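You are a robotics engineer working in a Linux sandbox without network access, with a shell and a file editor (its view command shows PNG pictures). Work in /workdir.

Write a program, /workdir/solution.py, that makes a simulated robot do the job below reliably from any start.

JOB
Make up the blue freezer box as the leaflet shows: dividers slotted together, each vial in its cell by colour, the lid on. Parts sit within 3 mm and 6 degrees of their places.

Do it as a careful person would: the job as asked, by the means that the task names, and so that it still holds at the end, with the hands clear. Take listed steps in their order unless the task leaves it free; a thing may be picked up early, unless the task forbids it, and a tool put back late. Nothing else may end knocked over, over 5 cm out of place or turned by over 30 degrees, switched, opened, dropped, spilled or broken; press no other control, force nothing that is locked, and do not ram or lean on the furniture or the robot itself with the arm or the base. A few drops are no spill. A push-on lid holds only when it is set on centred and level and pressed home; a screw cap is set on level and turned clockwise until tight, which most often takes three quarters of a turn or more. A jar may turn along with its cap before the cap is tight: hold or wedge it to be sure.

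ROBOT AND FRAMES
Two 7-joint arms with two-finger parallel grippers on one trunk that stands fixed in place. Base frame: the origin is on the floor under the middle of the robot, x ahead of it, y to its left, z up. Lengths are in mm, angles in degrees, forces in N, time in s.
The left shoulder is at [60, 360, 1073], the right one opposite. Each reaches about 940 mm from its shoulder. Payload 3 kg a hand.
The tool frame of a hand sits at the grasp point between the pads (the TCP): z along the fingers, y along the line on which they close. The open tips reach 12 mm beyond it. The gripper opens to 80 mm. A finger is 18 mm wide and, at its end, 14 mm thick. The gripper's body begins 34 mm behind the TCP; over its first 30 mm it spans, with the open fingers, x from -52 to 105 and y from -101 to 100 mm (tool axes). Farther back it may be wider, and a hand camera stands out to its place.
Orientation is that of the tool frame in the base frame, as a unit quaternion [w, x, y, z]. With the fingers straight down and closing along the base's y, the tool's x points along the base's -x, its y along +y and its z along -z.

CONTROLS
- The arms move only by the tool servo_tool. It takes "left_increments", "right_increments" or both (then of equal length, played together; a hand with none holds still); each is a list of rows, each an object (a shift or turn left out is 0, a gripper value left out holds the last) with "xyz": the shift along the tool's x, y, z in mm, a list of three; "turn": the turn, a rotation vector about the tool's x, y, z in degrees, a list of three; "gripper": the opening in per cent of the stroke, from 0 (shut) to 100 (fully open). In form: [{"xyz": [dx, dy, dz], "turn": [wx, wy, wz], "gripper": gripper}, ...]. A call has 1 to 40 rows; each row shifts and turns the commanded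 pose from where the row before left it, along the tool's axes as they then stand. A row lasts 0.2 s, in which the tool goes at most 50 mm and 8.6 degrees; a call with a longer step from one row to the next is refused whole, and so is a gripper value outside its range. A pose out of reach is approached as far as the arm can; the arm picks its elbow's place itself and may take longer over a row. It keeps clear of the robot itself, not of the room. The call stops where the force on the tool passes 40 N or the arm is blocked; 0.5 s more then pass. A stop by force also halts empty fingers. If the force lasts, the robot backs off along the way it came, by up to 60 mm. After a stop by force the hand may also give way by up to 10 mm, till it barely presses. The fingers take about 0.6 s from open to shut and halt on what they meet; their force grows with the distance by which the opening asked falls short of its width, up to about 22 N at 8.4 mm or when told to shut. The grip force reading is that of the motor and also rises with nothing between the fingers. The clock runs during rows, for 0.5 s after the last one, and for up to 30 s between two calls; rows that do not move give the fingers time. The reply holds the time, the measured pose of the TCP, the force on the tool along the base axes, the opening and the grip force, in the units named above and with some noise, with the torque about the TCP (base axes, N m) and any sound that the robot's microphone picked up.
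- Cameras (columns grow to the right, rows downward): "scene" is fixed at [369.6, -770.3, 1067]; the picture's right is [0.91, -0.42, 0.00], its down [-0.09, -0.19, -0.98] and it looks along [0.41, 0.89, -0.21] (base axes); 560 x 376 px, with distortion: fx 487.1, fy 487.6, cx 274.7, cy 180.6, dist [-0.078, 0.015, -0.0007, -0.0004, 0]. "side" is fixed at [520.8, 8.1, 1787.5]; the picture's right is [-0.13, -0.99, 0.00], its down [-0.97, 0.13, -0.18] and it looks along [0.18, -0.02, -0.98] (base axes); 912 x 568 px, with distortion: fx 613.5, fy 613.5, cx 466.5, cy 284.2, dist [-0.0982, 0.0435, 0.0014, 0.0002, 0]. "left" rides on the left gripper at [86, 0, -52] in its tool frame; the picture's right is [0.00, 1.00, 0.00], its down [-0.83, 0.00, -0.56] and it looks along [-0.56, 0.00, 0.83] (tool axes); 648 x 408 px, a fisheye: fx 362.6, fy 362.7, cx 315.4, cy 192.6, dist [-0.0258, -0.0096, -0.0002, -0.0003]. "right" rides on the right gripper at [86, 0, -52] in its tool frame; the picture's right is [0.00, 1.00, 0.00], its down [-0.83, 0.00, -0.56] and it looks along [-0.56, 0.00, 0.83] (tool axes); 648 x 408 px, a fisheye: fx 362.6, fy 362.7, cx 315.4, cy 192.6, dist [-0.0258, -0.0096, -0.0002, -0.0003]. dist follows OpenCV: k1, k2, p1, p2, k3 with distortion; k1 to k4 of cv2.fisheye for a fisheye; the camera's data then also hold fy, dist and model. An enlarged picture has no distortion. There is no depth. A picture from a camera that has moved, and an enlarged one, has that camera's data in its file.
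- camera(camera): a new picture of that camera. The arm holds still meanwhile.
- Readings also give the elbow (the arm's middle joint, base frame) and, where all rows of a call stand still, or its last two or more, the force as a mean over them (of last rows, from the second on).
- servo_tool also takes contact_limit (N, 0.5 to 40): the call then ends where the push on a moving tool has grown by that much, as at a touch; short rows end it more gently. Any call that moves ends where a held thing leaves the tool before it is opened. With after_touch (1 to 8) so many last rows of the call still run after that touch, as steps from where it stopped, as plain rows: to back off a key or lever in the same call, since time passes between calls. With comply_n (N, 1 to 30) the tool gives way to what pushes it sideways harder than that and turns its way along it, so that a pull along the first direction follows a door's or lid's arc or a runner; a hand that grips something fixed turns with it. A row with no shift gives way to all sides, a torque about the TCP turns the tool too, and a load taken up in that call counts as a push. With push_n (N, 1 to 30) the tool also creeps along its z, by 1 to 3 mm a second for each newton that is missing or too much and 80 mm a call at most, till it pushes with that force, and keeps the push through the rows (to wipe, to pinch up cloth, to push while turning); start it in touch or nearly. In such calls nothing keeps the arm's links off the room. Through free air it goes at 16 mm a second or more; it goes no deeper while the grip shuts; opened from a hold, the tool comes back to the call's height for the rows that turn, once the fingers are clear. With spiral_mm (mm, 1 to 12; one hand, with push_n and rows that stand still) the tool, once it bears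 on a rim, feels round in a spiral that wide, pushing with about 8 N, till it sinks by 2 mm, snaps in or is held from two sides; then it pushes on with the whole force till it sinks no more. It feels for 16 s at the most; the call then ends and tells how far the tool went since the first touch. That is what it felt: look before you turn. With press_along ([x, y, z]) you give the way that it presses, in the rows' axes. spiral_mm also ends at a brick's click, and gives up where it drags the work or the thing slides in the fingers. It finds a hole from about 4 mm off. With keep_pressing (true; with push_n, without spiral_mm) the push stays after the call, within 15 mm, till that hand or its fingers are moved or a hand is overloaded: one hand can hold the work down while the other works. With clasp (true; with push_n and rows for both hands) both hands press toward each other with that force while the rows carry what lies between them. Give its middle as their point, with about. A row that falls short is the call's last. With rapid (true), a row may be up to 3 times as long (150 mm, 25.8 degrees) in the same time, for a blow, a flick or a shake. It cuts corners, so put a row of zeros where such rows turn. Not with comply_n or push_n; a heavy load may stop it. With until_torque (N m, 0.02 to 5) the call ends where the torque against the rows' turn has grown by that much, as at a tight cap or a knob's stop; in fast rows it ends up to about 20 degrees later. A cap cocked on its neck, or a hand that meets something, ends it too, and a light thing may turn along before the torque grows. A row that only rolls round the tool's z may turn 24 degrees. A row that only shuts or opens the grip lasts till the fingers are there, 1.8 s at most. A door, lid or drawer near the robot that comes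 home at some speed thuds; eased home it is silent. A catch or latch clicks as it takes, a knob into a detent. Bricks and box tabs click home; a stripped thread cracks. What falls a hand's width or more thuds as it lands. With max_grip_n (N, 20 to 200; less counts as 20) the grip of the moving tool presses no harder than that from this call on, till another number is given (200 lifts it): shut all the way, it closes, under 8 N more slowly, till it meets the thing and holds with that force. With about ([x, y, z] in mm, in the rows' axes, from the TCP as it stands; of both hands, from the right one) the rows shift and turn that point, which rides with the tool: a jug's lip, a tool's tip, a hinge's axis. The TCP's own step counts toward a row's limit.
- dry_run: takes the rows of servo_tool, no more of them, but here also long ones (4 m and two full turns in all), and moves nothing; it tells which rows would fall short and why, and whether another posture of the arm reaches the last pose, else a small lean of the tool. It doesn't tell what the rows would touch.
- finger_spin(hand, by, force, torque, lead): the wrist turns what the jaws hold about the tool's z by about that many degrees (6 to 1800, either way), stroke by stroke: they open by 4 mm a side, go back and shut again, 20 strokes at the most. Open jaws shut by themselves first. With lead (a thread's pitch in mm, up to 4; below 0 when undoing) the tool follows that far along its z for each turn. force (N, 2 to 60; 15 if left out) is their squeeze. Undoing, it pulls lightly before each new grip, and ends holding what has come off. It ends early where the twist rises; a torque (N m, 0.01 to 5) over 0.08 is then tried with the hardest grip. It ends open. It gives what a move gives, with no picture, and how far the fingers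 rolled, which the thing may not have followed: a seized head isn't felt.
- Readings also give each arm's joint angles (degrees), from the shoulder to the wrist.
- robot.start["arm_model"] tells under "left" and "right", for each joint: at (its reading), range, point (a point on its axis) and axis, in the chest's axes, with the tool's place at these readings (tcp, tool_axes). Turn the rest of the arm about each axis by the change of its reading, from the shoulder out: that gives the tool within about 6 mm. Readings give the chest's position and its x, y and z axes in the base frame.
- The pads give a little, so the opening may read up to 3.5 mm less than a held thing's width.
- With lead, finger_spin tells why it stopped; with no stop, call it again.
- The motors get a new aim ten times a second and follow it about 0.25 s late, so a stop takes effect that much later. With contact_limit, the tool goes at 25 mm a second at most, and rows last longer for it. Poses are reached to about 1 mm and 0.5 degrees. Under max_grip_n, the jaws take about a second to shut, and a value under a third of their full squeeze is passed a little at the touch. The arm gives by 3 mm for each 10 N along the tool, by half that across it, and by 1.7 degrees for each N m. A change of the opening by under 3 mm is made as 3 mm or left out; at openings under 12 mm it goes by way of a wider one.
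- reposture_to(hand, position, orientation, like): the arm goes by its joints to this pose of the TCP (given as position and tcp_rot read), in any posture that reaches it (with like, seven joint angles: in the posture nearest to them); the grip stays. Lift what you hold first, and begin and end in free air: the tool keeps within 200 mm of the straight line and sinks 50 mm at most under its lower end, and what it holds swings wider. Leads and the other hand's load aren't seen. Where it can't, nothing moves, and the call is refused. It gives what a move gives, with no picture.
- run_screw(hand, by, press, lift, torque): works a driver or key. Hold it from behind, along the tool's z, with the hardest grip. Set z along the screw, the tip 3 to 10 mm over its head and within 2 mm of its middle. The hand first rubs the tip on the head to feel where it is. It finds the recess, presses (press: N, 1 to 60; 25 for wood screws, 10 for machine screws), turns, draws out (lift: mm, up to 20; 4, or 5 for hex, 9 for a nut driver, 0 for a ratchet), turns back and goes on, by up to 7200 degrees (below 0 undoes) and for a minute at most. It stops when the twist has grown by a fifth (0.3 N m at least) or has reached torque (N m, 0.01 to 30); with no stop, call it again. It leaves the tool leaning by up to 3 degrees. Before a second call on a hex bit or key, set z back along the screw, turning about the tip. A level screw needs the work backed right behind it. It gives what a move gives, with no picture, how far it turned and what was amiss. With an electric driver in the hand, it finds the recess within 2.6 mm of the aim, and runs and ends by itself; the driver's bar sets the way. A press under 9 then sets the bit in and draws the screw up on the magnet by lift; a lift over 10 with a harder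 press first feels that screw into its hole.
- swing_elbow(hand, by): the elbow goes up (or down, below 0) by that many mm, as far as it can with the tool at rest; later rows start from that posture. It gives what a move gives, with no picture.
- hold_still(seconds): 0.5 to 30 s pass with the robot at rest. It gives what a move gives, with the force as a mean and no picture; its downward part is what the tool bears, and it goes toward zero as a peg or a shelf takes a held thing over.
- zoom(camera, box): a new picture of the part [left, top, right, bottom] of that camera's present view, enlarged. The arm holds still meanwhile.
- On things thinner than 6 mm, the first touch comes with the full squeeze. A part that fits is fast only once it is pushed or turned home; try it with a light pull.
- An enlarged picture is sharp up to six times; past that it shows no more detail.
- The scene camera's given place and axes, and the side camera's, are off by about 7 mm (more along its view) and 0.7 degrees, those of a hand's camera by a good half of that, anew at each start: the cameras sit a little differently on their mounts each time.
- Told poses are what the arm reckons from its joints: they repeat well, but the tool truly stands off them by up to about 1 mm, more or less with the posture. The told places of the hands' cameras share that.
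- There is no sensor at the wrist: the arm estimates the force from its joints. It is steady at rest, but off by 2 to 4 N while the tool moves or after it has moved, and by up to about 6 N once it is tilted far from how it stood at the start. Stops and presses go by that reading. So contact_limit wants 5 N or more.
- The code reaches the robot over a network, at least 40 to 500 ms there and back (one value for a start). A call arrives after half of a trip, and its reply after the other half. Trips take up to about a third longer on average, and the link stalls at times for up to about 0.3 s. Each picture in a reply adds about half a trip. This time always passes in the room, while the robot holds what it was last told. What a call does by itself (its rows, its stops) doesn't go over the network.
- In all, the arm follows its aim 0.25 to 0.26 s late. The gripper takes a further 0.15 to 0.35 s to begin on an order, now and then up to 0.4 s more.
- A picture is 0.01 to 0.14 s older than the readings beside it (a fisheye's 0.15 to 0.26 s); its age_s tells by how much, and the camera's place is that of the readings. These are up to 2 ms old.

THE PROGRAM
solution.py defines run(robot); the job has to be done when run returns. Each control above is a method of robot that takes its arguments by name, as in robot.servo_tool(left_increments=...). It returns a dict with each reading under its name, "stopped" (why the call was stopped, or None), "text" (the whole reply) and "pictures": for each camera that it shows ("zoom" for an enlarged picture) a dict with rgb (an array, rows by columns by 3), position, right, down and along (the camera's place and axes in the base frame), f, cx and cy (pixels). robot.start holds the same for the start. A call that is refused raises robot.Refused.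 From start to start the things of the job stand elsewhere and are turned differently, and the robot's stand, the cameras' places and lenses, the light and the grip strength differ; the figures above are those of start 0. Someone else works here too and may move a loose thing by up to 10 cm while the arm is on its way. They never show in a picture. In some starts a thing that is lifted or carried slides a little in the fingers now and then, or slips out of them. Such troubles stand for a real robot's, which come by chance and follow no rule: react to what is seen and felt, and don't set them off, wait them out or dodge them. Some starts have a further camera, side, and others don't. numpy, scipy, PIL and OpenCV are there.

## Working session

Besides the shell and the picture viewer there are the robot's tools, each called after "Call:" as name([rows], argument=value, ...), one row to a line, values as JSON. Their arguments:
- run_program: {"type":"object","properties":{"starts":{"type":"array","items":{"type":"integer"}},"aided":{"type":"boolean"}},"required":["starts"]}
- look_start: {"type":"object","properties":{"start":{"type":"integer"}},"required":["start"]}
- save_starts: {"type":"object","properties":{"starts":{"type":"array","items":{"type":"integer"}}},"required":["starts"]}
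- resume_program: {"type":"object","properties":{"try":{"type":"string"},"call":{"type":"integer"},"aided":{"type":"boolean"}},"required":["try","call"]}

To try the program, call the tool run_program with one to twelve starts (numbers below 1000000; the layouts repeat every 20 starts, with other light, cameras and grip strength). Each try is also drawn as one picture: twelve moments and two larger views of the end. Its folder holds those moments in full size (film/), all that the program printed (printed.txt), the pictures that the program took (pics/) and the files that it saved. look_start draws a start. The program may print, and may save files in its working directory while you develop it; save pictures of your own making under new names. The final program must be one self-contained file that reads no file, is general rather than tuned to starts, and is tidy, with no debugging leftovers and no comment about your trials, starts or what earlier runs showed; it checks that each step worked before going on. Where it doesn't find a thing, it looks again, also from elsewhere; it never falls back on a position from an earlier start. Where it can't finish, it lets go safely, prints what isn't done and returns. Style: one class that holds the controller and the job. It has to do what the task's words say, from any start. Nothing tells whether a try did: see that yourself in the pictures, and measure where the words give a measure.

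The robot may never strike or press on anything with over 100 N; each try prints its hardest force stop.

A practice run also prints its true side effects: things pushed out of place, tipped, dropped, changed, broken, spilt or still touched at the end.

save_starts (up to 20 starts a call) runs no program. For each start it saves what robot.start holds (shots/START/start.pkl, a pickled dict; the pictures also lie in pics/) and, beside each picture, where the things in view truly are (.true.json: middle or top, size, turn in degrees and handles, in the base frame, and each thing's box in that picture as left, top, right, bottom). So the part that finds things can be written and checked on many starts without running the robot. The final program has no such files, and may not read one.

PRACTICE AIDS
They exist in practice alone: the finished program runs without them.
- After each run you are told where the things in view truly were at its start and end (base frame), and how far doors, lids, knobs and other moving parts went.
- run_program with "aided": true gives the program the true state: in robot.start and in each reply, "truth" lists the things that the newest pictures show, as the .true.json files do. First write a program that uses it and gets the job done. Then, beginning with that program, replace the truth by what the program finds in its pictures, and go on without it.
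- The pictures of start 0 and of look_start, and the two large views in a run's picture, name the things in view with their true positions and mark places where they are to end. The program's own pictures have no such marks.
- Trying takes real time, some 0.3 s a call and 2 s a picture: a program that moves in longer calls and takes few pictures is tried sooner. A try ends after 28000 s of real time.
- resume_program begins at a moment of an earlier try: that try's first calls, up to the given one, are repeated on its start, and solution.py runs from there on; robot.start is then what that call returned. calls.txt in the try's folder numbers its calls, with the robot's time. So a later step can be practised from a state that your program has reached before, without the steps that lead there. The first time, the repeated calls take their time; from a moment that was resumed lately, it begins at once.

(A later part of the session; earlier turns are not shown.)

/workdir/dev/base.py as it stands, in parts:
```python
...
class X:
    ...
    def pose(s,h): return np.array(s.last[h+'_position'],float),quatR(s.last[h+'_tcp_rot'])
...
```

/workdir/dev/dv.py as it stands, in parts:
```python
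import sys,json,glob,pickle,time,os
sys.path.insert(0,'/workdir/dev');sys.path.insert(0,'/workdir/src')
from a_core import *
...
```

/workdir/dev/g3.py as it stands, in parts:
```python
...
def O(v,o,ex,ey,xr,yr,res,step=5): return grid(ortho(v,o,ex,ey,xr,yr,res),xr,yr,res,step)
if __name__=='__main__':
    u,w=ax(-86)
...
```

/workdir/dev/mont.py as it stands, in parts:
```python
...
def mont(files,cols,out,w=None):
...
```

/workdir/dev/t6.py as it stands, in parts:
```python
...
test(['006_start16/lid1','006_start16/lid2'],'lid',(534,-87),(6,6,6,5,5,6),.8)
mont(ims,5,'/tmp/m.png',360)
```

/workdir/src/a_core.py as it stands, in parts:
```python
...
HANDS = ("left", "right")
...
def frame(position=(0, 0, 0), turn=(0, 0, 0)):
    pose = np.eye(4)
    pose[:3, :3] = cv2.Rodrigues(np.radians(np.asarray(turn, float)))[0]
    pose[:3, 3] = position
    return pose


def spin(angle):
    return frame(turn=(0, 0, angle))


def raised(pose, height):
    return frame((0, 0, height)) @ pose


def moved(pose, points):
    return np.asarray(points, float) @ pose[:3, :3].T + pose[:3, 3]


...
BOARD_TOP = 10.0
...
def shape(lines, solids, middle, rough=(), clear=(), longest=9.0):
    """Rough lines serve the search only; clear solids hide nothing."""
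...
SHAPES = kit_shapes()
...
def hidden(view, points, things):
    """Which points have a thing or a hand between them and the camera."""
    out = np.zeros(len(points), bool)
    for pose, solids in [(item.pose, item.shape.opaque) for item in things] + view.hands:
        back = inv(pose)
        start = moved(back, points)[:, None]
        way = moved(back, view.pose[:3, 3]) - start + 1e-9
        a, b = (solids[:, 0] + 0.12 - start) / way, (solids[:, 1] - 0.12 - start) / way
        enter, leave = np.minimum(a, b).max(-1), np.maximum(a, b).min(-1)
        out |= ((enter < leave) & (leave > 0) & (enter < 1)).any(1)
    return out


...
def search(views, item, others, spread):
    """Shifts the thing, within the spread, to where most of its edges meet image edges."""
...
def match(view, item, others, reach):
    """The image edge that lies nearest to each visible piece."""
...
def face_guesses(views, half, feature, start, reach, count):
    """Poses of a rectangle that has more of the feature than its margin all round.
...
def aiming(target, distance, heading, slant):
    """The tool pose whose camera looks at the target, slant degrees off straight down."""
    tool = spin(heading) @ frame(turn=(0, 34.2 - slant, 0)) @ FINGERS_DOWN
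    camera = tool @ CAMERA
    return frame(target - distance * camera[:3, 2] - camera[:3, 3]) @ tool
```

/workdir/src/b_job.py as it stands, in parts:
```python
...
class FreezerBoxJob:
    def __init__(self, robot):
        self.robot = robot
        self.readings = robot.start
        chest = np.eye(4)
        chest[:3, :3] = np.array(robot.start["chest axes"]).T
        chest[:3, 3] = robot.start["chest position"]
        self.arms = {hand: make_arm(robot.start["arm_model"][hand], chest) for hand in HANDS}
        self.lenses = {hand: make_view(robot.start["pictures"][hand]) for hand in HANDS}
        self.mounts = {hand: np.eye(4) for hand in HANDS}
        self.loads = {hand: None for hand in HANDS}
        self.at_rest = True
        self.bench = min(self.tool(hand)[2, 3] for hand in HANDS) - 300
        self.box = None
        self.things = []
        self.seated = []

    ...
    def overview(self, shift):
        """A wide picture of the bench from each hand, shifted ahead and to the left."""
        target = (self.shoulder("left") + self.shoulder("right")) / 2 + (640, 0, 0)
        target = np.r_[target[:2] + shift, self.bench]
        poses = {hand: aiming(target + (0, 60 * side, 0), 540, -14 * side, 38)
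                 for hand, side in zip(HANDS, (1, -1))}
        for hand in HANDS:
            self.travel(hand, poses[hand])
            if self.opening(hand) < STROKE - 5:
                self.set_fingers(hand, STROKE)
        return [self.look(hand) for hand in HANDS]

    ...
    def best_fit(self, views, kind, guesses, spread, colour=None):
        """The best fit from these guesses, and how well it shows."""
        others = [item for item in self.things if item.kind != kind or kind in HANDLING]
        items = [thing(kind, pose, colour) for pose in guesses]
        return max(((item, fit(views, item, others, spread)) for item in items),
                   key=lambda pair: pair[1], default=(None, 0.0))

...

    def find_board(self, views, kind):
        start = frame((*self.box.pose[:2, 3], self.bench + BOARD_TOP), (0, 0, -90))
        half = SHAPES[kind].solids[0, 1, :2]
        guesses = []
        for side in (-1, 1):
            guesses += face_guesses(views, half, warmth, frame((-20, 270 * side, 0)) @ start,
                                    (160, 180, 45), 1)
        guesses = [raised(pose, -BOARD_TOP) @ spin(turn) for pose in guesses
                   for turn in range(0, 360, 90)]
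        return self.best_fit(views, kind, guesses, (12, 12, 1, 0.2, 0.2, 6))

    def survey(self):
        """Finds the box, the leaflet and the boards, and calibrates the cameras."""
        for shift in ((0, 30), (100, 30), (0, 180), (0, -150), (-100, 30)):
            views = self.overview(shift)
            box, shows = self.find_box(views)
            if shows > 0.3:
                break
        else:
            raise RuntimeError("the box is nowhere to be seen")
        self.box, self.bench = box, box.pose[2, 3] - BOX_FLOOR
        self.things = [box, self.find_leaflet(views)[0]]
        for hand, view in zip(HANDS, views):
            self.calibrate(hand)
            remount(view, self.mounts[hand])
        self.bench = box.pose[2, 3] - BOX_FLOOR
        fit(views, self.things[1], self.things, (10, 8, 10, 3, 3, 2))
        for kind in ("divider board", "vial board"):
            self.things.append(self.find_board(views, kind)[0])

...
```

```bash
            for spot in distinct(spots(views, colour, (90, 520), 4)):
                height = spot.point[2] - self.bench
                if 0 < height < 100 and not self.is_printed(spot.point):
                    found.append(thing("vial", frame(spot.point - SHAPES["vial"].middle), colour))
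        self.things += found
        for vial in sorted(found, key=lambda item: -item.pose[2, 3]):
            cap = middle_of(vial)
            self.things.remove(vial)
            if cap[2] - self.bench > 45:
                guesses, spread = [vial.pose], (3, 3, 3, 3, 3, 0.01)
            else:
                guesses = [frame(cap, (0, 0, heading)) @ frame(turn=(0, 90, 0))
                           @ frame(-vial.shape.middle) for heading in range(0, 360, 30)]
                spread = (3, 3, 3, 18, 12, 0.01)
            best, shows = self.best_fit(views, "vial", guesses, spread, vial.colour)
            if shows > 0.3:
                self.things.append(best)

    def find_lid(self, views):
        guesses = [frame(spot.point - SHAPES["lid"].middle, (0, 0, long_way(spot)))
                   for spot in distinct(spots(views, "blue", (330, 1200), 5))
                   if 45 < spot.point[2] - self.bench < 110 and not self.is_printed(spot.point)]
        lid, shows = self.best_fit(views, "lid", guesses, (4, 4, 4, 1, 1, 10))
        if shows > 0.25:
            self.things.append(lid)

    def find_vials_and_lid(self):
        board, = self.of_kind("vial board")
        views = self.look_round(moved(board.pose, (0, -40, 40)), 340, 4)
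        fit(views, board, self.things, (8, 8, 1, 0.2, 0.2, 4))
        self.find_vials(views)
        self.find_lid(views)

    def tie_to_box(self, views):
        """Finds the box again, and shifts each view so that it shows the box just there."""
        if fit(views, self.box, self.things, (4, 4, 0.3, 0.05, 0.05, 2.5)) < 0.35:
            raise RuntimeError("the box is not where it was")
        for seat, part in self.seated:
            part.pose = self.box.pose @ seat.pose
        others = [item for item in self.things if item is not self.box]
        for view in views:
            seen = thing("box", self.box.pose)
            if fit([view], seen, others, (1.2, 1.2, 1.2, 0.12, 0.12, 0.25)) > 0.35:
                view.pose = self.box.pose @ inv(seen.pose) @ view.pose

    # ------------------------------------------------------------ planning

    def strain(self, hand, tool):
        """A cost for stretching the arm and for turning the camera away from the shoulder."""
        reach = max(stretch(self.arms[hand], pose) for pose in (tool, self.overhead(tool)))
        turn = yaw_of(tool @ spin(90)) - 90 - self.heading_to(hand, tool[:3, 3])
        return (np.inf if reach > FULL_STRETCH else 0.1 * max(0.0, reach - 680)
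                + abs((turn + 180) % 360 - 180) / 200)

    def can_work_at(self, hand, tool, obstacles):
        postures = [inverse(self.arms[hand], pose) for pose in (tool, self.overhead(tool))]
        if any(joints is None for joints in postures) or abs(postures[0] - postures[1])[6] > 90:
            return False
        centres, radii = arm_balls(self.arms[hand], postures[0])
        links = radii == LINK_RADIUS
        return clearance(centres[links], obstacles, self.bench, LINK_RADIUS) > 5

    def best_pose(self, hand, part, tools, openings, drop, limit=np.inf):
        """The cheapest of these poses of the tool, with how far above it the hand has to stay."""
        points = np.vstack([PALM_POINTS] + [finger_points(opening) for opening in openings])
        obstacles, best = self.obstacles(part), None
        for strain, tool in sorted(((self.strain(hand, tool), tool) for tool in tools),
                                   key=lambda pair: pair[0]):
            if strain >= limit:
                break
            for gap in np.arange(0, drop + 1, 1.5):
                room = clearance(moved(raised(tool, gap), points), obstacles, self.bench + 0.5,
                                 enough=6)
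                if room >= 2 or room < gap - drop:
                    break
            cost = strain + 0.1 * gap + 0.4 * (6 - room)
            if room >= 2 and cost < limit and self.can_work_at(hand, tool, obstacles):
                best, limit = SimpleNamespace(tool=tool, gap=gap, cost=cost), cost
        return best

    def plan(self, part, start, goals, limit=np.inf):
        """The cheapest hand and grasp that take the part from the start to one of the goals."""
        handling, best = HANDLING[part.kind], None
        twins = [spin(angle) for angle in range(0, 360, handling.twin)]
        if part.kind == "vial":
            start = along(start[:3, 2], start[:3, 3])
        for grasp, hand in itertools.product(GRASPS[part.kind], HANDS):
            openings = (grasp.width, grasp.width + 10)
            pick = self.best_pose(hand, part, [start @ twin @ grasp.pose for twin in twins],
                                  openings, 0, limit - grasp.cost)
            put = pick and self.best_pose(
                hand, part, [goal @ twin @ grasp.pose for goal in goals for twin in twins],
                openings, handling.drop, limit - grasp.cost - pick.cost)
            if put:
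                limit = grasp.cost + pick.cost + put.cost
                best = SimpleNamespace(part=part, hand=hand, grasp=grasp, pick=pick.tool,
                                       goal=put.tool @ inv(grasp.pose), gap=put.gap, cost=limit)
        return best

    # ------------------------------------------------------------ handling parts

    def pick(self, plan):
        """Looks at the part once more from just above it, grips it and lifts it."""
        hand, part, grasp = plan.hand, plan.part, plan.grasp
        part.pose = plan.pick @ inv(grasp.pose)
        self.set_fingers(hand, grasp.width + 10)
        self.travel(hand, raised(plan.pick, max(45.0, self.bench + 120 - plan.pick[2, 3])))
        view = self.look(hand, middle_of(part), 30 + norm(part.shape.corners[0]))
        upright = lean_of(part.pose) < 20
        spread = (3, 3, 0.5, 1, 1, 2) if upright else (0.5, 3, 3, 5, 1, 1)
        if fit([view], part, self.things, spread) < HANDLING[part.kind].shows:
            raise RuntimeError(f"the {part.kind} is not where it was")
        tool = part.pose @ grasp.pose
        self.move(hand, raised(tool, 20), within=0.7)
        if self.servo(hand, tool, step=3, contact_limit=10):
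            raise RuntimeError(f"the fingers met something beside the {part.kind}")
        self.set_fingers(hand, 0)
        if not grasp.width - 5 < self.opening(hand) < grasp.width + 2.5:
            self.set_fingers(hand, grasp.width + 10)
            raise RuntimeError(f"the fingers did not close on the {part.kind}")
        self.loads[hand] = SimpleNamespace(part=part, grasp=grasp.pose, width=grasp.width)
        self.move(hand, raised(self.tool(hand), 30), step=6)

    def watch_from(self, hand, target, working):
        """Brings the free hand to where it sees the other one's work across its fingers."""
        side = 1 if hand == "right" else -1
        closing = yaw_of(working[0] @ spin(90))
        busy = [self.balls(OTHER[hand], inverse(self.arms[OTHER[hand]], tool)) for tool in working]
        for distance, slant, heading in sorted(
                itertools.product((330, 390), (56, 46), (50, 35, 65, 20, 80, 5, -10, 95)),
                key=lambda option: abs(math.cos(math.radians(side * option[2] - closing))) < 0.5):
            tool = aiming(target, distance, side * heading, slant)
            joints = self.free_posture(hand, tool)
            if joints is not None and all(gap_between(self.balls(hand, joints), other) > 35
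                                          for other in busy):
                if norm(self.tool(hand)[:3, 3] - tool[:3, 3]) > 12:
                    self.set_fingers(hand, STROKE)
                    self.travel(hand, tool)
                return
        raise RuntimeError(f"the {hand} hand finds no place to watch from")

    def look_at_box(self, height):
        centre = moved(self.box.pose, (0, 0, height))
        views = [self.look(hand, centre, 88) for hand in HANDS]
        self.tie_to_box(views)
        return views

    def measure_load(self, hand, views, slack):
        """Finds how the part hangs in the fingers: the pads leave it free only in their plane."""
        load = self.loads[hand]
        across = np.abs(load.grasp[:3, 1])
        spread = np.r_[slack - (slack - 2) * across, 2 + (slack - 1) * across]
        if load.part.kind == "vial":
            spread[5] = 0.01
        if fit(views, load.part, self.things, spread) < HANDLING[load.part.kind].shows:
            raise RuntimeError(f"the {load.part.kind} does not show in the fingers")
        load.grasp = inv(load.part.pose) @ self.tool(hand)

    def set_in(self, plan):
        """Lines the part up over its seat by sight, lowers it in and lets go."""
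        hand, load = plan.hand, self.loads[plan.hand]
        kind, seat = load.part.kind, inv(self.box.pose) @ plan.goal
        hovers = HANDLING[kind].hovers

        def tool_at(height):
            return raised(self.box.pose @ seat, height) @ load.grasp

        self.travel(hand, tool_at(hovers[0]))
        self.watch_from(OTHER[hand], moved(self.box.pose, (0, 0, 50)),
                        [tool_at(0), self.overhead(tool_at(0))])
        for height, slack in zip(hovers, (8, 3)):
            self.move(hand, tool_at(height), step=12, within=0.5)
            views = self.look_at_box(35 + height / 2)
            self.measure_load(hand, views, slack)
            self.move(hand, tool_at(height), step=8, within=0.35)
        self.servo(hand, tool_at(plan.gap), step=2.5, contact_limit=8)
        left = (self.tool(hand) - tool_at(plan.gap))[2, 3]
        if left > 2.5:
            raise RuntimeError(f"the {kind} stuck {left:.0f} mm above its seat")
        if kind == "lid":
            self.servo(hand, raised(self.tool(hand), -10), step=1, contact_limit=25)
        self.release(hand)
        load.part.pose = self.box.pose @ seat
        self.move(hand, raised(self.tool(hand), 25), step=8)
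        self.move(hand, tool_at(hovers[0]))

    def release(self, hand):
        load, self.loads[hand] = self.loads[hand], None
        self.set_fingers(hand, load.width + 10.5)

    def check_seat(self, part, seat):
        views = self.look_at_box(45)
        goal = part.pose
        shows = fit(views, part, self.things, (2, 2, 8, 3, 4, 0.01 if part.kind == "vial" else 2))
        off = inv(goal) @ part.pose
        print(f"{part.kind}: shows {shows:.2f}, off by", off[:3, 3].round(1), turn_of(off).round(1))
        self.seated.append((seat, part))

    def fill(self, seat):
        best = None
        for part in self.of_kind(seat.kind, seat.colour):
            if all(part is not other for _, other in self.seated):
                best = self.plan(part, part.pose, [self.box.pose @ seat.pose],
                                 best.cost if best else np.inf) or best
        if best is None:
            raise RuntimeError(f"no way to bring a {seat.kind} to its seat")
        self.pick(best)
        self.set_in(best)
        self.check_seat(best.part, seat)

    def run(self):
        self.survey()
        self.find_dividers()
        self.find_vials_and_lid()
        for seat in SEATS:
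            self.fill(seat)
        for hand in HANDS:
            self.park(hand)


def run(robot):
    FreezerBoxJob(robot).run()
E
python3 - <<'E'
p='/workdir/src/a_core.py'; s=open(p).read()
s=s.replace('''def fisheye_gain(''','''def remount(view, mount):
    """Corrects a hand's view for how its camera truly sits."""
    view.pose = view.camera @ mount @ inv(view.camera) @ view.told


def fisheye_gain(''')
s=s.replace('''def colour_mask(''','''def solve_mount(matches, box):
    """The box's pose and the camera's seat on the hand that explain all matches best."""
    def poses(guess):
        return level(box) @ frame(guess[:3], (0, 0, guess[3])), frame(guess[4:7], guess[7:])

    def errors(guess):
        pose, mount = poses(guess)
        out = [guess[4:] / (2, 2, 2, 0.5, 0.5, 0.5)]
        for m in matches:
            remount(m.view, mount)
            miss = ((project(m.view, moved(pose, m.edges.mean(1))) - m.pixels) * m.normal).sum(1)
            out.append(0.25 * m.strength * miss)
        return np.concatenate(out)

    return poses(least_squares(errors, np.zeros(10), loss="soft_l1", f_scale=0.5).x)


def colour_mask(''')
open(p,'w').write(s)
E
cat > src/z_dev.py <<'E'


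# ================================================================ development harness
import pickle as _pickle, time as _time, traceback as _tb, sys as _sys
np.set_printoptions(precision=2, suppress=True, linewidth=200)
_fit = fit
_LOG = SimpleNamespace(calls=0, hook=None, t0=_time.time())


def fit(views, item, things, spread):
    before = item.pose
    q = _fit(views, item, things, spread)
    d = inv(before) @ item.pose
    print(f"   [{_LOG.calls}] fit {_sys._getframe(1).f_code.co_name} {item.colour or ''} {item.kind} n={len(views)} q={q:.2f}",
          "at", item.pose[:3, 3], f"yaw {yaw_of(item.pose):.1f} lean {lean_of(item.pose):.1f}",
          "d", moved(d, item.shape.middle) - item.shape.middle, turn_of(d))
    if _LOG.hook:
        _LOG.hook(views, item, things, q, _sys._getframe(1).f_code.co_name)
    return q


class _Recorder:
    def __init__(self, robot):
        self._robot, self.start, self.Refused = robot, robot.start, robot.Refused
        self._file = None if getattr(robot, "replay", False) else open("record.pkl", "wb")
        self._save("start", {}, robot.start)

    def _save(self, name, arguments, reply):
        if self._file:
            slim = dict(reply)
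            slim["pictures"] = {k: {**p, "rgb": cv2.imencode(".png", p["rgb"], [16, 1])[1] if name == "start" else None}
                                for k, p in reply.get("pictures", {}).items()}
            _pickle.dump((name, arguments, slim), self._file)
            self._file.flush()

    def __getattr__(self, name):
        def call(**arguments):
            try:
                reply = getattr(self._robot, name)(**arguments)
            except self.Refused as error:
                print(f"   [{_LOG.calls}] REFUSED {name}: {error}")
                self._save("refused", arguments, {"text": str(error)})
                raise
            _LOG.calls += 1
            self._save(name, arguments, reply)
            if name not in ("camera", "zoom", "hold_still"):
                hand = arguments.get("hand") or ("left" if "left_increments" in arguments else "right")
                extra = {k: v for k, v in arguments.items() if k in ("contact_limit", "push_n", "max_grip_n")}
                sound = [l for l in reply["text"].split("\n") if "sound" in l or "heard" in l or "microphone" in l]
                print(f"   [{_LOG.calls}] t={reply.get('time')} {name[:5]} {hand}", reply[hand + "_position"], "w", reply[hand + "_grip_width"],
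                      "F", reply[hand + "_wrist_force"], extra or "", reply["stopped"] or "", *sound)
            return reply
        return call


def run(robot):
    job = FreezerBoxJob(_Recorder(robot))
    _LOG.job = job
    try:
        job.run()
    except Exception:
        _tb.print_exc(file=_sys.stdout)
    print("real time", round(_time.time() - _LOG.t0), "cpu", round(_time.process_time()))
E
cat > build.sh <<'E'
#!/bin/bash
cd /workdir
if [ "$1" = final ]; then cat src/a_core.py src/b_job.py > solution.py; else cat src/a_core.py src/b_job.py src/z_dev.py $1 > solution.py; fi
python3 -c "import ast;ast.parse(open('/workdir/solution.py').read())"; wc -l solution.py
E
chmod +x build.sh; ./build.sh
cat > dev/t7.py <<'E'
from dv import *
exec(open('/workdir/src/b_job.py').read())
class R: pass
for s in range(0,20,3):
    r=R(); r.start=pickle.load(open(f'/workdir/shots/{s}/start.pkl','rb')); j=FreezerBoxJob(r)
    V=[make_view(r.start['pictures'][h]) for h in HANDS]
    t=time.time(); b,q=j.find_box(V); print(s,'box',round(q,2),b and b.pose[:3,3],round(time.time()-t,1))
    if not b: continue
    j.box=b; j.bench=b.pose[2,3]-20; j.things=[b]
    t=time.time(); l,q=j.find_leaflet(V); print('   leaflet',round(q,2),l.pose[:3,3],yaw_of(l.pose),lean_of(l.pose),round(time.time()-t,1))
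    for k in ('divider board','vial board'):
        t=time.time(); l,q=j.find_board(V,k); print('   ',k,round(q,2),l.pose[:3,3],yaw_of(l.pose),round(time.time()-t,1),[(t['centre'],t['yaw']) for t in truth(s) if t['name']==k])
for k,g in GRASPS.items(): print(k,len(g))
t=time.time(); print(inverse(j.arms['left'],j.rest_pose('left')),time.time()-t, inverse(j.arms['right'],j.rest_pose('right')))
E
cd dev; python3 t7.py
```

```text
1340 solution.py
0 box 0.7 [772.45   3.28 762.28] 0.3
   leaflet 0.35 [ 855.97 -232.09  870.37] -73.12643178879024 62.91983667504633 0.4
    divider board 0.61 [733.33 242.58 741.57] -93.49523911426395 1.6 [([730.0, 243.0, 751.0], -94.0)]
    vial board 0.72 [ 759.43 -219.97  742.29] -88.31475099974477 1.1 [([755.0, -221.0, 755.0], -88.0)]
3 box 0.64 [808.64 -49.87 769.87] 0.2
   leaflet 0.52 [998.25 112.81 878.15] -86.65377342477144 64.52241072528884 0.4
    divider board 0.56 [774.62 191.33 748.98] -73.829719747988 1.6 [([784.0, 195.0, 751.0], -74.0)]
    vial board 0.64 [784.43 183.1  749.77] -73.85692835702119 1.2 []
6 box 0.69 [672.5    5.04 758.32] 0.2
   leaflet 0.81 [900.01   6.83 875.66] -85.44485628477955 60.18655618586252 0.4
    divider board 0.69 [635.24 236.82 738.03] -82.20494325555364 1.5 [([629.0, 236.0, 751.0], -82.0)]
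    vial board 0.63 [ 667.23 -226.81  737.81] -93.13076798975614 1.1 [([663.0, -232.0, 755.0], -93.0)]
9 box 0.64 [722.37 -44.42 744.03] 0.2
   leaflet 0.71 [959.05   9.51 862.96] -99.34354236230956 60.57394441165337 0.4
    divider board 0.6 [673.02 186.18 724.13] 103.6406280793366 1.6 [([690.0, 180.0, 751.0], -77.0)]
    vial board 0.56 [684.09 179.04 724.02] -76.26844814262502 1.1 []
12 box 0.69 [768.89 149.41 757.24] 0.2
   leaflet 0.66 [979.   121.05 872.74] -78.0530727439489 60.68867048539652 0.4
    divider board 0.57 [739.12 385.98 736.6 ] -89.6517906952529 1.5 [([748.0, 385.0, 751.0], -90.0)]
    vial board 0.66 [750.45 -81.19 737.68] -89.94937029156102 1.1 [([748.0, -80.0, 755.0], -90.0)]
15 box 0.71 [669.93  51.62 756.56] 0.2
   leaflet 0.85 [911.9  -31.96 871.51] -95.68079741136606 61.33955157043661 0.4
    divider board 0.72 [649.46 288.3  736.55] -90.02563990480972 1.5 []
    vial board 0.64 [656.57 278.12 736.62] 89.30564677575659 1.1 [([648.0, -180.0, 755.0], -90.0)]
18 box 0.67 [825.7   39.77 741.5 ] 0.2
   leaflet 0.38 [920.08 337.35 859.54] -110.54971699415398 60.74778294292275 0.4
    divider board 0.55 [812.76 272.96 722.56] -62.29541725502282 1.6 [([803.0, 281.0, 751.0], -62.0)]
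    vial board 0.49 [ 813.15 -191.57  722.06] -90.45547314938479 1.1 [([798.0, -180.0, 755.0], -90.0)]
long divider 39
short divider 26
vial 26
lid 17
[ -8.28 -29.67   0.   151.11   0.01  58.55  -8.31] 0.0038475990295410156 [ -8.33 -29.68  -0.   151.12  -0.    58.56  -8.3 ]
```

```bash
cd /workdir; python3 - <<'E'
p='src/b_job.py'; s=open(p).read()
a=s.index('    def find_board('); b=s.index('    def survey(')
s=s[:a]+'''    def find_board(self, views, kind, side):
        start = frame((*self.box.pose[:2, 3] + (-20, 270 * side), self.bench + BOARD_TOP))
        guesses = face_guesses(views, SHAPES[kind].solids[0, 1, :2], warmth, start @ spin(-90),
                               (160, 170, 60), 2)
        return self.best_fit(views, kind, [raised(pose, -BOARD_TOP) for pose in guesses],
                             (12, 12, 1, 0.2, 0.2, 6))

'''+s[b:]
s=s.replace('''        for kind in ("divider board", "vial board"):
            self.things.append(self.find_board(views, kind)[0])''','''        for kind, side in (("divider board", 1), ("vial board", -1)):
            self.things.append(self.find_board(views, kind, side)[0])''')
open(p,'w').write(s)
E
./build.sh
cat > dev/replay.py <<'E'
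"""python3 dev/replay.py RUN [first last [filter]] : replays a run's record through src/, drawing fits between those calls"""
import sys,pickle,glob,os,numpy as np,cv2
sys.path.insert(0,'/workdir/dev')
def load(run):
    out=[]
    with open(run+'/record.pkl','rb') as f:
        while True:
            try: out.append(pickle.load(f))
            except Exception: break
    return out
class Done(BaseException): pass
class Replay:
    replay=True
    class Refused(Exception): pass
    def __init__(s,run,last=10**9):
        s.rec=load(run); s.start=s.rec[0][2]; s.i=0; s.last=last; s.n=0
        for p in s.start['pictures'].values(): p['rgb']=cv2.imdecode(p['rgb'],1)
        s.pics=[f for f in sorted(glob.glob(run+'/pics/*.png'),key=lambda f:int(os.path.basename(f).split('_')[0])) if not os.path.basename(f).startswith('000')]
    def __getattr__(s,name):
        def call(**a):
            s.i+=1
            if s.i>=len(s.rec) or s.n>=s.last: raise Done()
            n,b,r=s.rec[s.i]
            if n=='refused': raise s.Refused(r['text'])
            if n!=name: print('DIVERGED at',s.i,name,'recorded',n); raise Done()
            s.n+=1
            for p in r['pictures'].values(): p['rgb']=cv2.imread(s.pics.pop(0))[...,::-1].copy()
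            return r
        return call
def module(src=None):
    G={'__name__':'sol'}
    text=open(src).read() if src else ''.join(open('/workdir/src/'+f).read() for f in ('a_core.py','b_job.py','z_dev.py'))
    exec(compile(text,'/workdir/solution.py','exec'),G); return G
def overlay(G,view,it,things,z=2,crop=True,text=''):
    im=(255*(view.rgb/255.)**0.7).astype(np.uint8)[...,::-1].copy()
    m=G['match'](view,it,[o for o in things if o is not it],2)
    P=G['project'](view,G['moved'](it.pose,it.shape.corners))
    lo=np.maximum(P.min(0)-30,0).astype(int); hi=np.minimum(P.max(0)+30,view.size).astype(int)
    if not crop or (hi-lo).min()<20: lo=np.zeros(2,int); hi=view.size
    z=480/(hi-lo).max()
    im=cv2.resize(im[lo[1]:hi[1],lo[0]:hi[0]],None,fx=z,fy=z,interpolation=cv2.INTER_CUBIC)
    if m is not None:
        e=G['moved'](it.pose,m.edges); a=(G['project'](view,e[:,0]*.75+e[:,1]*.25)-lo+.5)*z-.5; b=(G['project'](view,e[:,0]*.25+e[:,1]*.75)-lo+.5)*z-.5
        for i in range(len(a)):
            ok=m.strength[i]>0.3 and abs(m.offset[i])<1
            cv2.line(im,tuple((a[i]*16).astype(int)),tuple((b[i]*16).astype(int)),(0,255,0) if ok else (255,0,255),1,cv2.LINE_AA,4)
    cv2.putText(im,text,(3,14),0,.45,(0,255,255),1,cv2.LINE_AA)
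    return im
if __name__=='__main__':
    from mont import mont
    import re,io,contextlib
    run=glob.glob('/workdir/runs/'+sys.argv[1]+'*')[0]
    first,last=(int(sys.argv[2]),int(sys.argv[3])) if len(sys.argv)>3 else (0,10**9)
    pat=sys.argv[4] if len(sys.argv)>4 else '.'
    G=module(run+'/solution.py' if os.environ.get('OLD') else None); ims=[]
    def hook(views,item,things,q,caller):
        n=G['_LOG'].calls
        if first<=n<=last and re.search(pat,caller+' '+item.kind) and len(ims)<36:
            for v in views: ims.append(overlay(G,v,item,things,crop=not os.environ.get('FULL'),text=f'{n} {caller} {item.kind} {q:.2f}'))
    G['_LOG'].hook=hook
    buf=io.StringIO()
    try:
        with contextlib.redirect_stdout(buf): G['run'](Replay(run,last))
    except Done: pass
    on=first==0
    for l in buf.getvalue().split('\n'):
        m=re.match(r'\s+\[(\d+)\]',l)
        if m: on=int(m.group(1))>=first
        if on and not os.environ.get('QUIET') or 'DIVERGED' in l: print(l)
    if ims:
        c=int(os.environ.get('COLS',4)); mont(ims[:c*8],c,'/tmp/m.png')
E
```

```text
1336 solution.py
```

Call:
run_program(starts=[1], aided=true)

```text
start 1: the program ran to its end; ended at 35 s after 25 calls; force stops 0; side effects: none; picture: runs/007_start1/film.png
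truly, at the start (base frame, mm): long divider middle [616.0, 288.0, 770.0], turned -85.0 degrees; long divider middle [654.0, 291.0, 770.0], turned -85.0 degrees; short divider middle [530.0, 325.0, 770.0], turned -85.0 degrees; short divider middle [538.0, 236.0, 770.0], turned -85.0 degrees; short divider middle [570.0, 329.0, 770.0], turned -85.0 degrees; short divider middle [578.0, 239.0, 770.0], turned -85.0 degrees; red vial middle [546.0, -88.0, 781.0], turned -95.0 degrees; yellow vial middle [543.0, -128.0, 781.0], turned -95.0 degrees; purple vial middle [539.0, -167.0, 781.0], turned -95.0 degrees; green vial middle [535.0, -207.0, 781.0], turned -95.0 degrees; purple vial middle [582.0, -111.0, 781.0], turned -95.0 degrees; red vial middle [579.0, -151.0, 781.0], turned -95.0 degrees; yellow vial middle [494.0, -188.0, 771.0], turned 150.0 degrees; box lid middle [658.0, -158.0, 783.0], turned -95.0 degrees; vial board middle [607.0, -154.0, 755.0], turned -95.0 degrees; divider board middle [584.0, 285.0, 751.0], turned -85.0 degrees
truly, at the end (base frame, mm): long divider middle [616.0, 288.0, 770.0], turned -85.0 degrees; long divider middle [654.0, 291.0, 770.0], turned -85.0 degrees; short divider middle [530.0, 325.0, 770.0], turned -85.0 degrees; short divider middle [538.0, 236.0, 770.0], turned -85.0 degrees; short divider middle [570.0, 329.0, 770.0], turned -85.0 degrees; short divider middle [578.0, 239.0, 770.0], turned -85.0 degrees; red vial middle [546.0, -88.0, 781.0], turned -95.0 degrees; yellow vial middle [543.0, -128.0, 781.0], turned -95.0 degrees; purple vial middle [539.0, -167.0, 781.0], turned -95.0 degrees; green vial middle [535.0, -207.0, 781.0], turned -95.0 degrees; purple vial middle [582.0, -111.0, 781.0], turned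 -95.0 degrees; red vial middle [579.0, -151.0, 781.0], turned -95.0 degrees; yellow vial middle [494.0, -188.0, 771.0], turned 150.0 degrees; box lid middle [658.0, -158.0, 783.0], turned -95.0 degrees; freezer box middle [618.0, 50.0, 775.0], turned -90.0 degrees; chill block middle [618.0, 50.0, 754.0], turned -90.0 degrees
   [1] t=1.4 repos left [464.4, 148.6, 1087.5] w 80.1 F [1.5, 1.4, -0.8]  
   [2] t=3.3 repos left [429.7, 414.1, 1037.3] w 80.1 F [0.4, 0.6, 0.3]  
   [3] t=5.0 repos right [463.4, -88.2, 1087.4] w 80.1 F [-0.3, -0.1, 0.1]  
   [6] fit <genexpr>  box n=2 q=0.62 at [612.47  54.4  764.76] yaw -89.6 lean 0.2 d [-2.92 -7.04  5.93] [-0.15  0.1   0.38]
   [6] fit <genexpr>  leaflet n=2 q=0.83 at [860.68  38.3  888.95] yaw -82.8 lean 60.7 d [-5.97 12.52  2.27] [-2.33  3.17  0.88]
   [7] t=10.4 repos left [590.3, 166.8, 939.8] w 80.1 F [-0.2, 1.8, 1.0]  
   [9] fit calibrate  box n=1 q=0.85 at [617.3   49.08 761.8 ] yaw -90.2 lean 0.2 d [ 5.39  4.78 -2.94] [ 0.03  0.05 -0.62]
   [10] t=14.3 repos right [429.9, -414.2, 1074.4] w 80.1 F [-0.7, -0.2, -0.3]  
   [11] t=16.6 repos left [602.7, 41.2, 979.9] w 80.1 F [-0.9, 1.2, -1.4]  
   [13] fit calibrate  box n=1 q=0.91 at [615.32  48.84 760.07] yaw -90.2 lean 0.1 d [-0.22 -2.29 -2.12] [ 0.08 -0.09 -0.01]
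   [14] t=20.9 repos left [626.7, 46.3, 979.7] w 80.1 F [0.5, -0.5, -0.4]  
   [16] fit calibrate  box n=1 q=0.00 at [617.23  51.04 760.51] yaw -90.2 lean 0.0 d [-0.  0.  0.] [0. 0. 0.]
   [17] t=25.4 repos left [497.8, 62.3, 939.8] w 80.1 F [-0.7, 1.0, -0.1]  
   [19] fit calibrate  box n=1 q=0.00 at [617.23  51.04 760.51] yaw -90.2 lean 0.0 d [-0.  0.  0.] [0. 0. 0.]
   [20] t=29.3 repos left [617.7, 69.4, 979.6] w 80.1 F [-0.9, 0.9, 1.3]  
   [22] fit calibrate  box n=1 q=0.00 at [617.23  51.04 760.51] yaw -90.2 lean 0.0 d [-0.  0.  0.] [0. 0. 0.]
   [23] t=33.0 repos left [533.1, -28.2, 939.8] w 80.1 F [0.2, 2.5, -1.7]  
   [25] fit calibrate  box n=1 q=0.00 at [617.23  51.04 760.51] yaw -90.2 lean 0.0 d [-0.  0.  0.] [0. 0. 0.]
Traceback (most recent call last):
  File "solution.py", line 1333, in run
    job.run()
    ~~~~~~~^^
  File "solution.py", line 1263, in run
    self.survey()
    ~~~~~~~~~~~^^
  File "solution.py", line 1024, in survey
    self.calibrate(hand)
    ~~~~~~~~~~~~~~^^^^^^
  File "solution.py", line 996, in calibrate
    raise RuntimeError(f"the {hand} camera does not show the box well")
RuntimeError: the left camera does not show the box well
real time 41 cpu 2
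```

```bash
cd /workdir; python3 - <<'E'
p='src/a_core.py'; s=open(p).read()
s=s.replace('''        way = moved(back, view.pose[:3, 3]) - start + 1e-9
''','''        way = moved(back, view.pose[:3, 3]) - start + 1e-9
        way *= 1 - 25 / norm(way, axis=-1, keepdims=True)
''')
open(p,'w').write(s)
p='src/b_job.py'; s=open(p).read()
s=s.replace("aiming(target + (0, 60 * side, 0), 540, -14 * side, 38)","aiming(target + (0, 90 * side, 0), 540, -20 * side, 38)")
s=s.replace("for hand in HANDS) - 300","for hand in HANDS) - 315")
open(p,'w').write(s)
E
COLS=3 python3 dev/replay.py 007 0 30 | grep -v repos
```

```text
Traceback (most recent call last):
  File "/workdir/dev/replay.py", line 63, in <module>
    with contextlib.redirect_stdout(buf): G['run'](Replay(run,last))
                                                   ~~~~~~^^^^^^^^^^
  File "/workdir/dev/replay.py", line 16, in __init__
    s.rec=load(run); s.start=s.rec[0][2]; s.i=0; s.last=last; s.n=0
          ~~~~^^^^^
  File "/workdir/dev/replay.py", line 6, in load
    with open(run+'/record.pkl','rb') as f:
         ~~~~^^^^^^^^^^^^^^^^^^^^^^^^
FileNotFoundError: [Errno 2] No such file or directory: '/workdir/runs/007_start1/record.pkl'
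```

```bash
cd /workdir; ls runs; ls -la runs/007* runs/007*/pics | head -50; find / -name record.pkl 2>/dev/null
```

```text
002_start0
003_start16
004_start16
005_start16
006_start16
007_start1
runs/007_start1:
total 1412
drwxr-xr-x 4 agent agent    4096 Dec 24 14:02 .
drwxr-xr-x 8 agent agent    4096 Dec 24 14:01 ..
-rw-r--r-- 1 agent agent     486 Jan  1  1970 calls.txt
drwxr-xr-x 2 agent agent    4096 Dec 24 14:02 film
-rw-r--r-- 1 agent agent 1352002 Jan  1  1970 film.png
drwxr-xr-x 2 agent agent    4096 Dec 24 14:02 pics
-rw-r--r-- 1 agent agent    2168 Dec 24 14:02 printed.txt
-rw-r--r-- 1 agent agent   62112 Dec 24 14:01 solution.py

runs/007_start1/pics:
total 5492
drwxr-xr-x 2 agent agent   4096 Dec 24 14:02 .
drwxr-xr-x 4 agent agent   4096 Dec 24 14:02 ..
-rw-r--r-- 1 agent agent    273 Jan  1  1970 000_left.json
-rw-r--r-- 1 agent agent 330398 Jan  1  1970 000_left.png
-rw-r--r-- 1 agent agent    268 Jan  1  1970 000_right.json
-rw-r--r-- 1 agent agent 417443 Jan  1  1970 000_right.png
-rw-r--r-- 1 agent agent    275 Jan  1  1970 000_scene.json
-rw-r--r-- 1 agent agent 375841 Jan  1  1970 000_scene.png
-rw-r--r-- 1 agent agent    273 Jan  1  1970 000_side.json
-rw-r--r-- 1 agent agent 834935 Jan  1  1970 000_side.png
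-rw-r--r-- 1 agent agent    273 Jan  1  1970 006_left.json
-rw-r--r-- 1 agent agent 320006 Jan  1  1970 006_left.png
-rw-r--r-- 1 agent agent    275 Jan  1  1970 007_right.json
-rw-r--r-- 1 agent agent 427736 Jan  1  1970 007_right.png
-rw-r--r-- 1 agent agent    194 Jan  1  1970 011_zoom.json
-rw-r--r-- 1 agent agent 461952 Jan  1  1970 011_zoom.png
-rw-r--r-- 1 agent agent    197 Jan  1  1970 016_zoom.json
-rw-r--r-- 1 agent agent 480861 Jan  1  1970 016_zoom.png
-rw-r--r-- 1 agent agent    195 Jan  1  1970 020_zoom.json
-rw-r--r-- 1 agent agent 470837 Jan  1  1970 020_zoom.png
-rw-r--r-- 1 agent agent    195 Jan  1  1970 023_zoom.json
-rw-r--r-- 1 agent agent 468878 Jan  1  1970 023_zoom.png
-rw-r--r-- 1 agent agent    195 Jan  1  1970 027_zoom.json
-rw-r--r-- 1 agent agent 450354 Jan  1  1970 027_zoom.png
-rw-r--r-- 1 agent agent    195 Jan  1  1970 030_zoom.json
-rw-r--r-- 1 agent agent 507961 Jan  1  1970 030_zoom.png
```

```bash
cd /workdir; sed -i 's/None if getattr(robot, "replay", False) else/None if type(robot).__name__ == "Replay" else/' src/z_dev.py; ./build.sh
```

```text
1337 solution.py
```

Call:
run_program(starts=[1], aided=true)

```text
start 1: the program ran to its end; ended at 94 s after 67 calls; force stops 0; side effects: none; picture: runs/008_start1/film.png
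truly, at the start (base frame, mm): long divider middle [616.0, 288.0, 770.0], turned -85.0 degrees; long divider middle [654.0, 291.0, 770.0], turned -85.0 degrees; short divider middle [530.0, 325.0, 770.0], turned -85.0 degrees; short divider middle [538.0, 236.0, 770.0], turned -85.0 degrees; short divider middle [570.0, 329.0, 770.0], turned -85.0 degrees; short divider middle [578.0, 239.0, 770.0], turned -85.0 degrees; red vial middle [546.0, -88.0, 781.0], turned -95.0 degrees; yellow vial middle [543.0, -128.0, 781.0], turned -95.0 degrees; purple vial middle [539.0, -167.0, 781.0], turned -95.0 degrees; green vial middle [535.0, -207.0, 781.0], turned -95.0 degrees; purple vial middle [582.0, -111.0, 781.0], turned -95.0 degrees; red vial middle [579.0, -151.0, 781.0], turned -95.0 degrees; yellow vial middle [494.0, -188.0, 771.0], turned 150.0 degrees; box lid middle [658.0, -158.0, 783.0], turned -95.0 degrees; vial board middle [607.0, -154.0, 755.0], turned -95.0 degrees; divider board middle [584.0, 285.0, 751.0], turned -85.0 degrees
truly, at the end (base frame, mm): long divider middle [616.0, 288.0, 770.0], turned -85.0 degrees; long divider middle [654.0, 291.0, 770.0], turned -85.0 degrees; short divider middle [530.0, 325.0, 770.0], turned -85.0 degrees; short divider middle [538.0, 236.0, 770.0], turned -85.0 degrees; short divider middle [570.0, 329.0, 770.0], turned -85.0 degrees; short divider middle [578.0, 239.0, 770.0], turned -85.0 degrees; red vial middle [546.0, -88.0, 781.0], turned -95.0 degrees; yellow vial middle [543.0, -128.0, 781.0], turned -95.0 degrees; purple vial middle [539.0, -167.0, 781.0], turned -95.0 degrees; green vial middle [535.0, -207.0, 781.0], turned -95.0 degrees; purple vial middle [582.0, -111.0, 781.0], turned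 -95.0 degrees; red vial middle [579.0, -151.0, 781.0], turned -95.0 degrees; yellow vial middle [494.0, -188.0, 771.0], turned 150.0 degrees; box lid middle [658.0, -158.0, 783.0], turned -95.0 degrees; divider board middle [584.0, 285.0, 751.0], turned -85.0 degrees; freezer box middle [618.0, 50.0, 775.0], turned -90.0 degrees
.3, 0.5, 0.0]  
   [45] t=66.5 repos right [430.0, -413.9, 1071.0] w 80.1 F [-1.2, -1.6, -0.5]  
   [46] t=68.6 repos left [575.3, 299.9, 992.2] w 80.1 F [-0.2, 1.2, -0.6]  
   [49] t=72.1 repos left [516.6, 294.8, 983.4] w 80.1 F [0.1, 1.1, -0.1]  
   [52] t=76.4 repos left [514.8, 199.7, 964.7] w 80.1 F [0.0, 2.6, 0.0]  
   [54] fit find_dividers  divider board n=3 q=0.74 at [582.82 285.33 740.17] yaw -85.0 lean 0.1 d [-0.02  1.43 -0.38] [0.1  0.01 0.04]
   [54] fit find_dividers  divider board n=3 q=0.75 at [582.85 285.31 740.13] yaw -85.0 lean 0.2 d [ 0.03  0.02 -0.04] [0.06 0.01 0.01]
   [54] fit find_dividers  long divider n=3 q=0.85 at [615.59 287.94 750.17] yaw -85.1 lean 0.6 d [ 0.22  0.63 -0.05] [ 0.5  -0.03 -0.03]
   [54] fit find_dividers  long divider n=3 q=0.84 at [653.76 291.32 750.14] yaw -85.0 lean 0.8 d [ 0.17  0.86 -0.15] [ 0.66 -0.01 -0.01]
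   [54] fit find_dividers  short divider n=3 q=0.80 at [536.98 235.52 750.11] yaw -85.0 lean 0.1 d [0.64 0.06 0.05] [-0.05 -0.01  0.05]
   [54] fit find_dividers  short divider n=3 q=0.85 at [529.04 325.83 750.16] yaw -84.9 lean 0.0 d [-0.01  0.    0.05] [-0.11  0.    0.13]
   [54] fit find_dividers  short divider n=3 q=0.80 at [577.23 239.08 750.15] yaw -85.0 lean 0.4 d [0.59 0.28 0.02] [0.3  0.   0.01]
   [54] fit find_dividers  short divider n=3 q=0.84 at [569.27 329.33 750.21] yaw -84.9 lean 0.3 d [-0.    0.23  0.03] [0.18 0.01 0.17]
   [55] t=79.9 servo right [430.1, -413.9, 1071.0] w 80.1 F [-2.2, -0.2, -1.2]  
   [56] t=82.6 repos right [547.1, -277.1, 997.9] w 80.1 F [-1.0, 0.0, -0.5]  
   [59] t=86.3 repos right [549.1, -169.9, 1031.4] w 80.1 F [-1.7, -0.3, -1.1]  
   [62] t=89.3 repos right [489.6, -181.7, 1019.6] w 80.1 F [-1.1, 1.8, -0.3]  
   [65] t=92.9 repos right [545.0, -136.0, 1031.0] w 80.1 F [0.4, -0.4, -0.3]  
   [67] fit find_vials_and_lid  vial board n=4 q=0.67 at [ 607.36 -155.15  740.32] yaw -95.4 lean 0.0 d [ 0.15  4.24 -0.19] [0.02 0.04 0.31]
Traceback (most recent call last):
  File "solution.py", line 1334, in run
    job.run()
    ~~~~~~~^^
  File "solution.py", line 1266, in run
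    self.find_vials_and_lid()
    ~~~~~~~~~~~~~~~~~~~~~~~^^
  File "solution.py", line 1083, in find_vials_and_lid
    self.find_vials(views)
    ~~~~~~~~~~~~~~~^^^^^^^
  File "solution.py", line 1060, in find_vials
    self.things.remove(vial)
    ~~~~~~~~~~~~~~~~~~^^^^^^
ValueError: The truth value of an array with more than one element is ambiguous. Use a.any() or a.all()
real time 125 cpu 6
```

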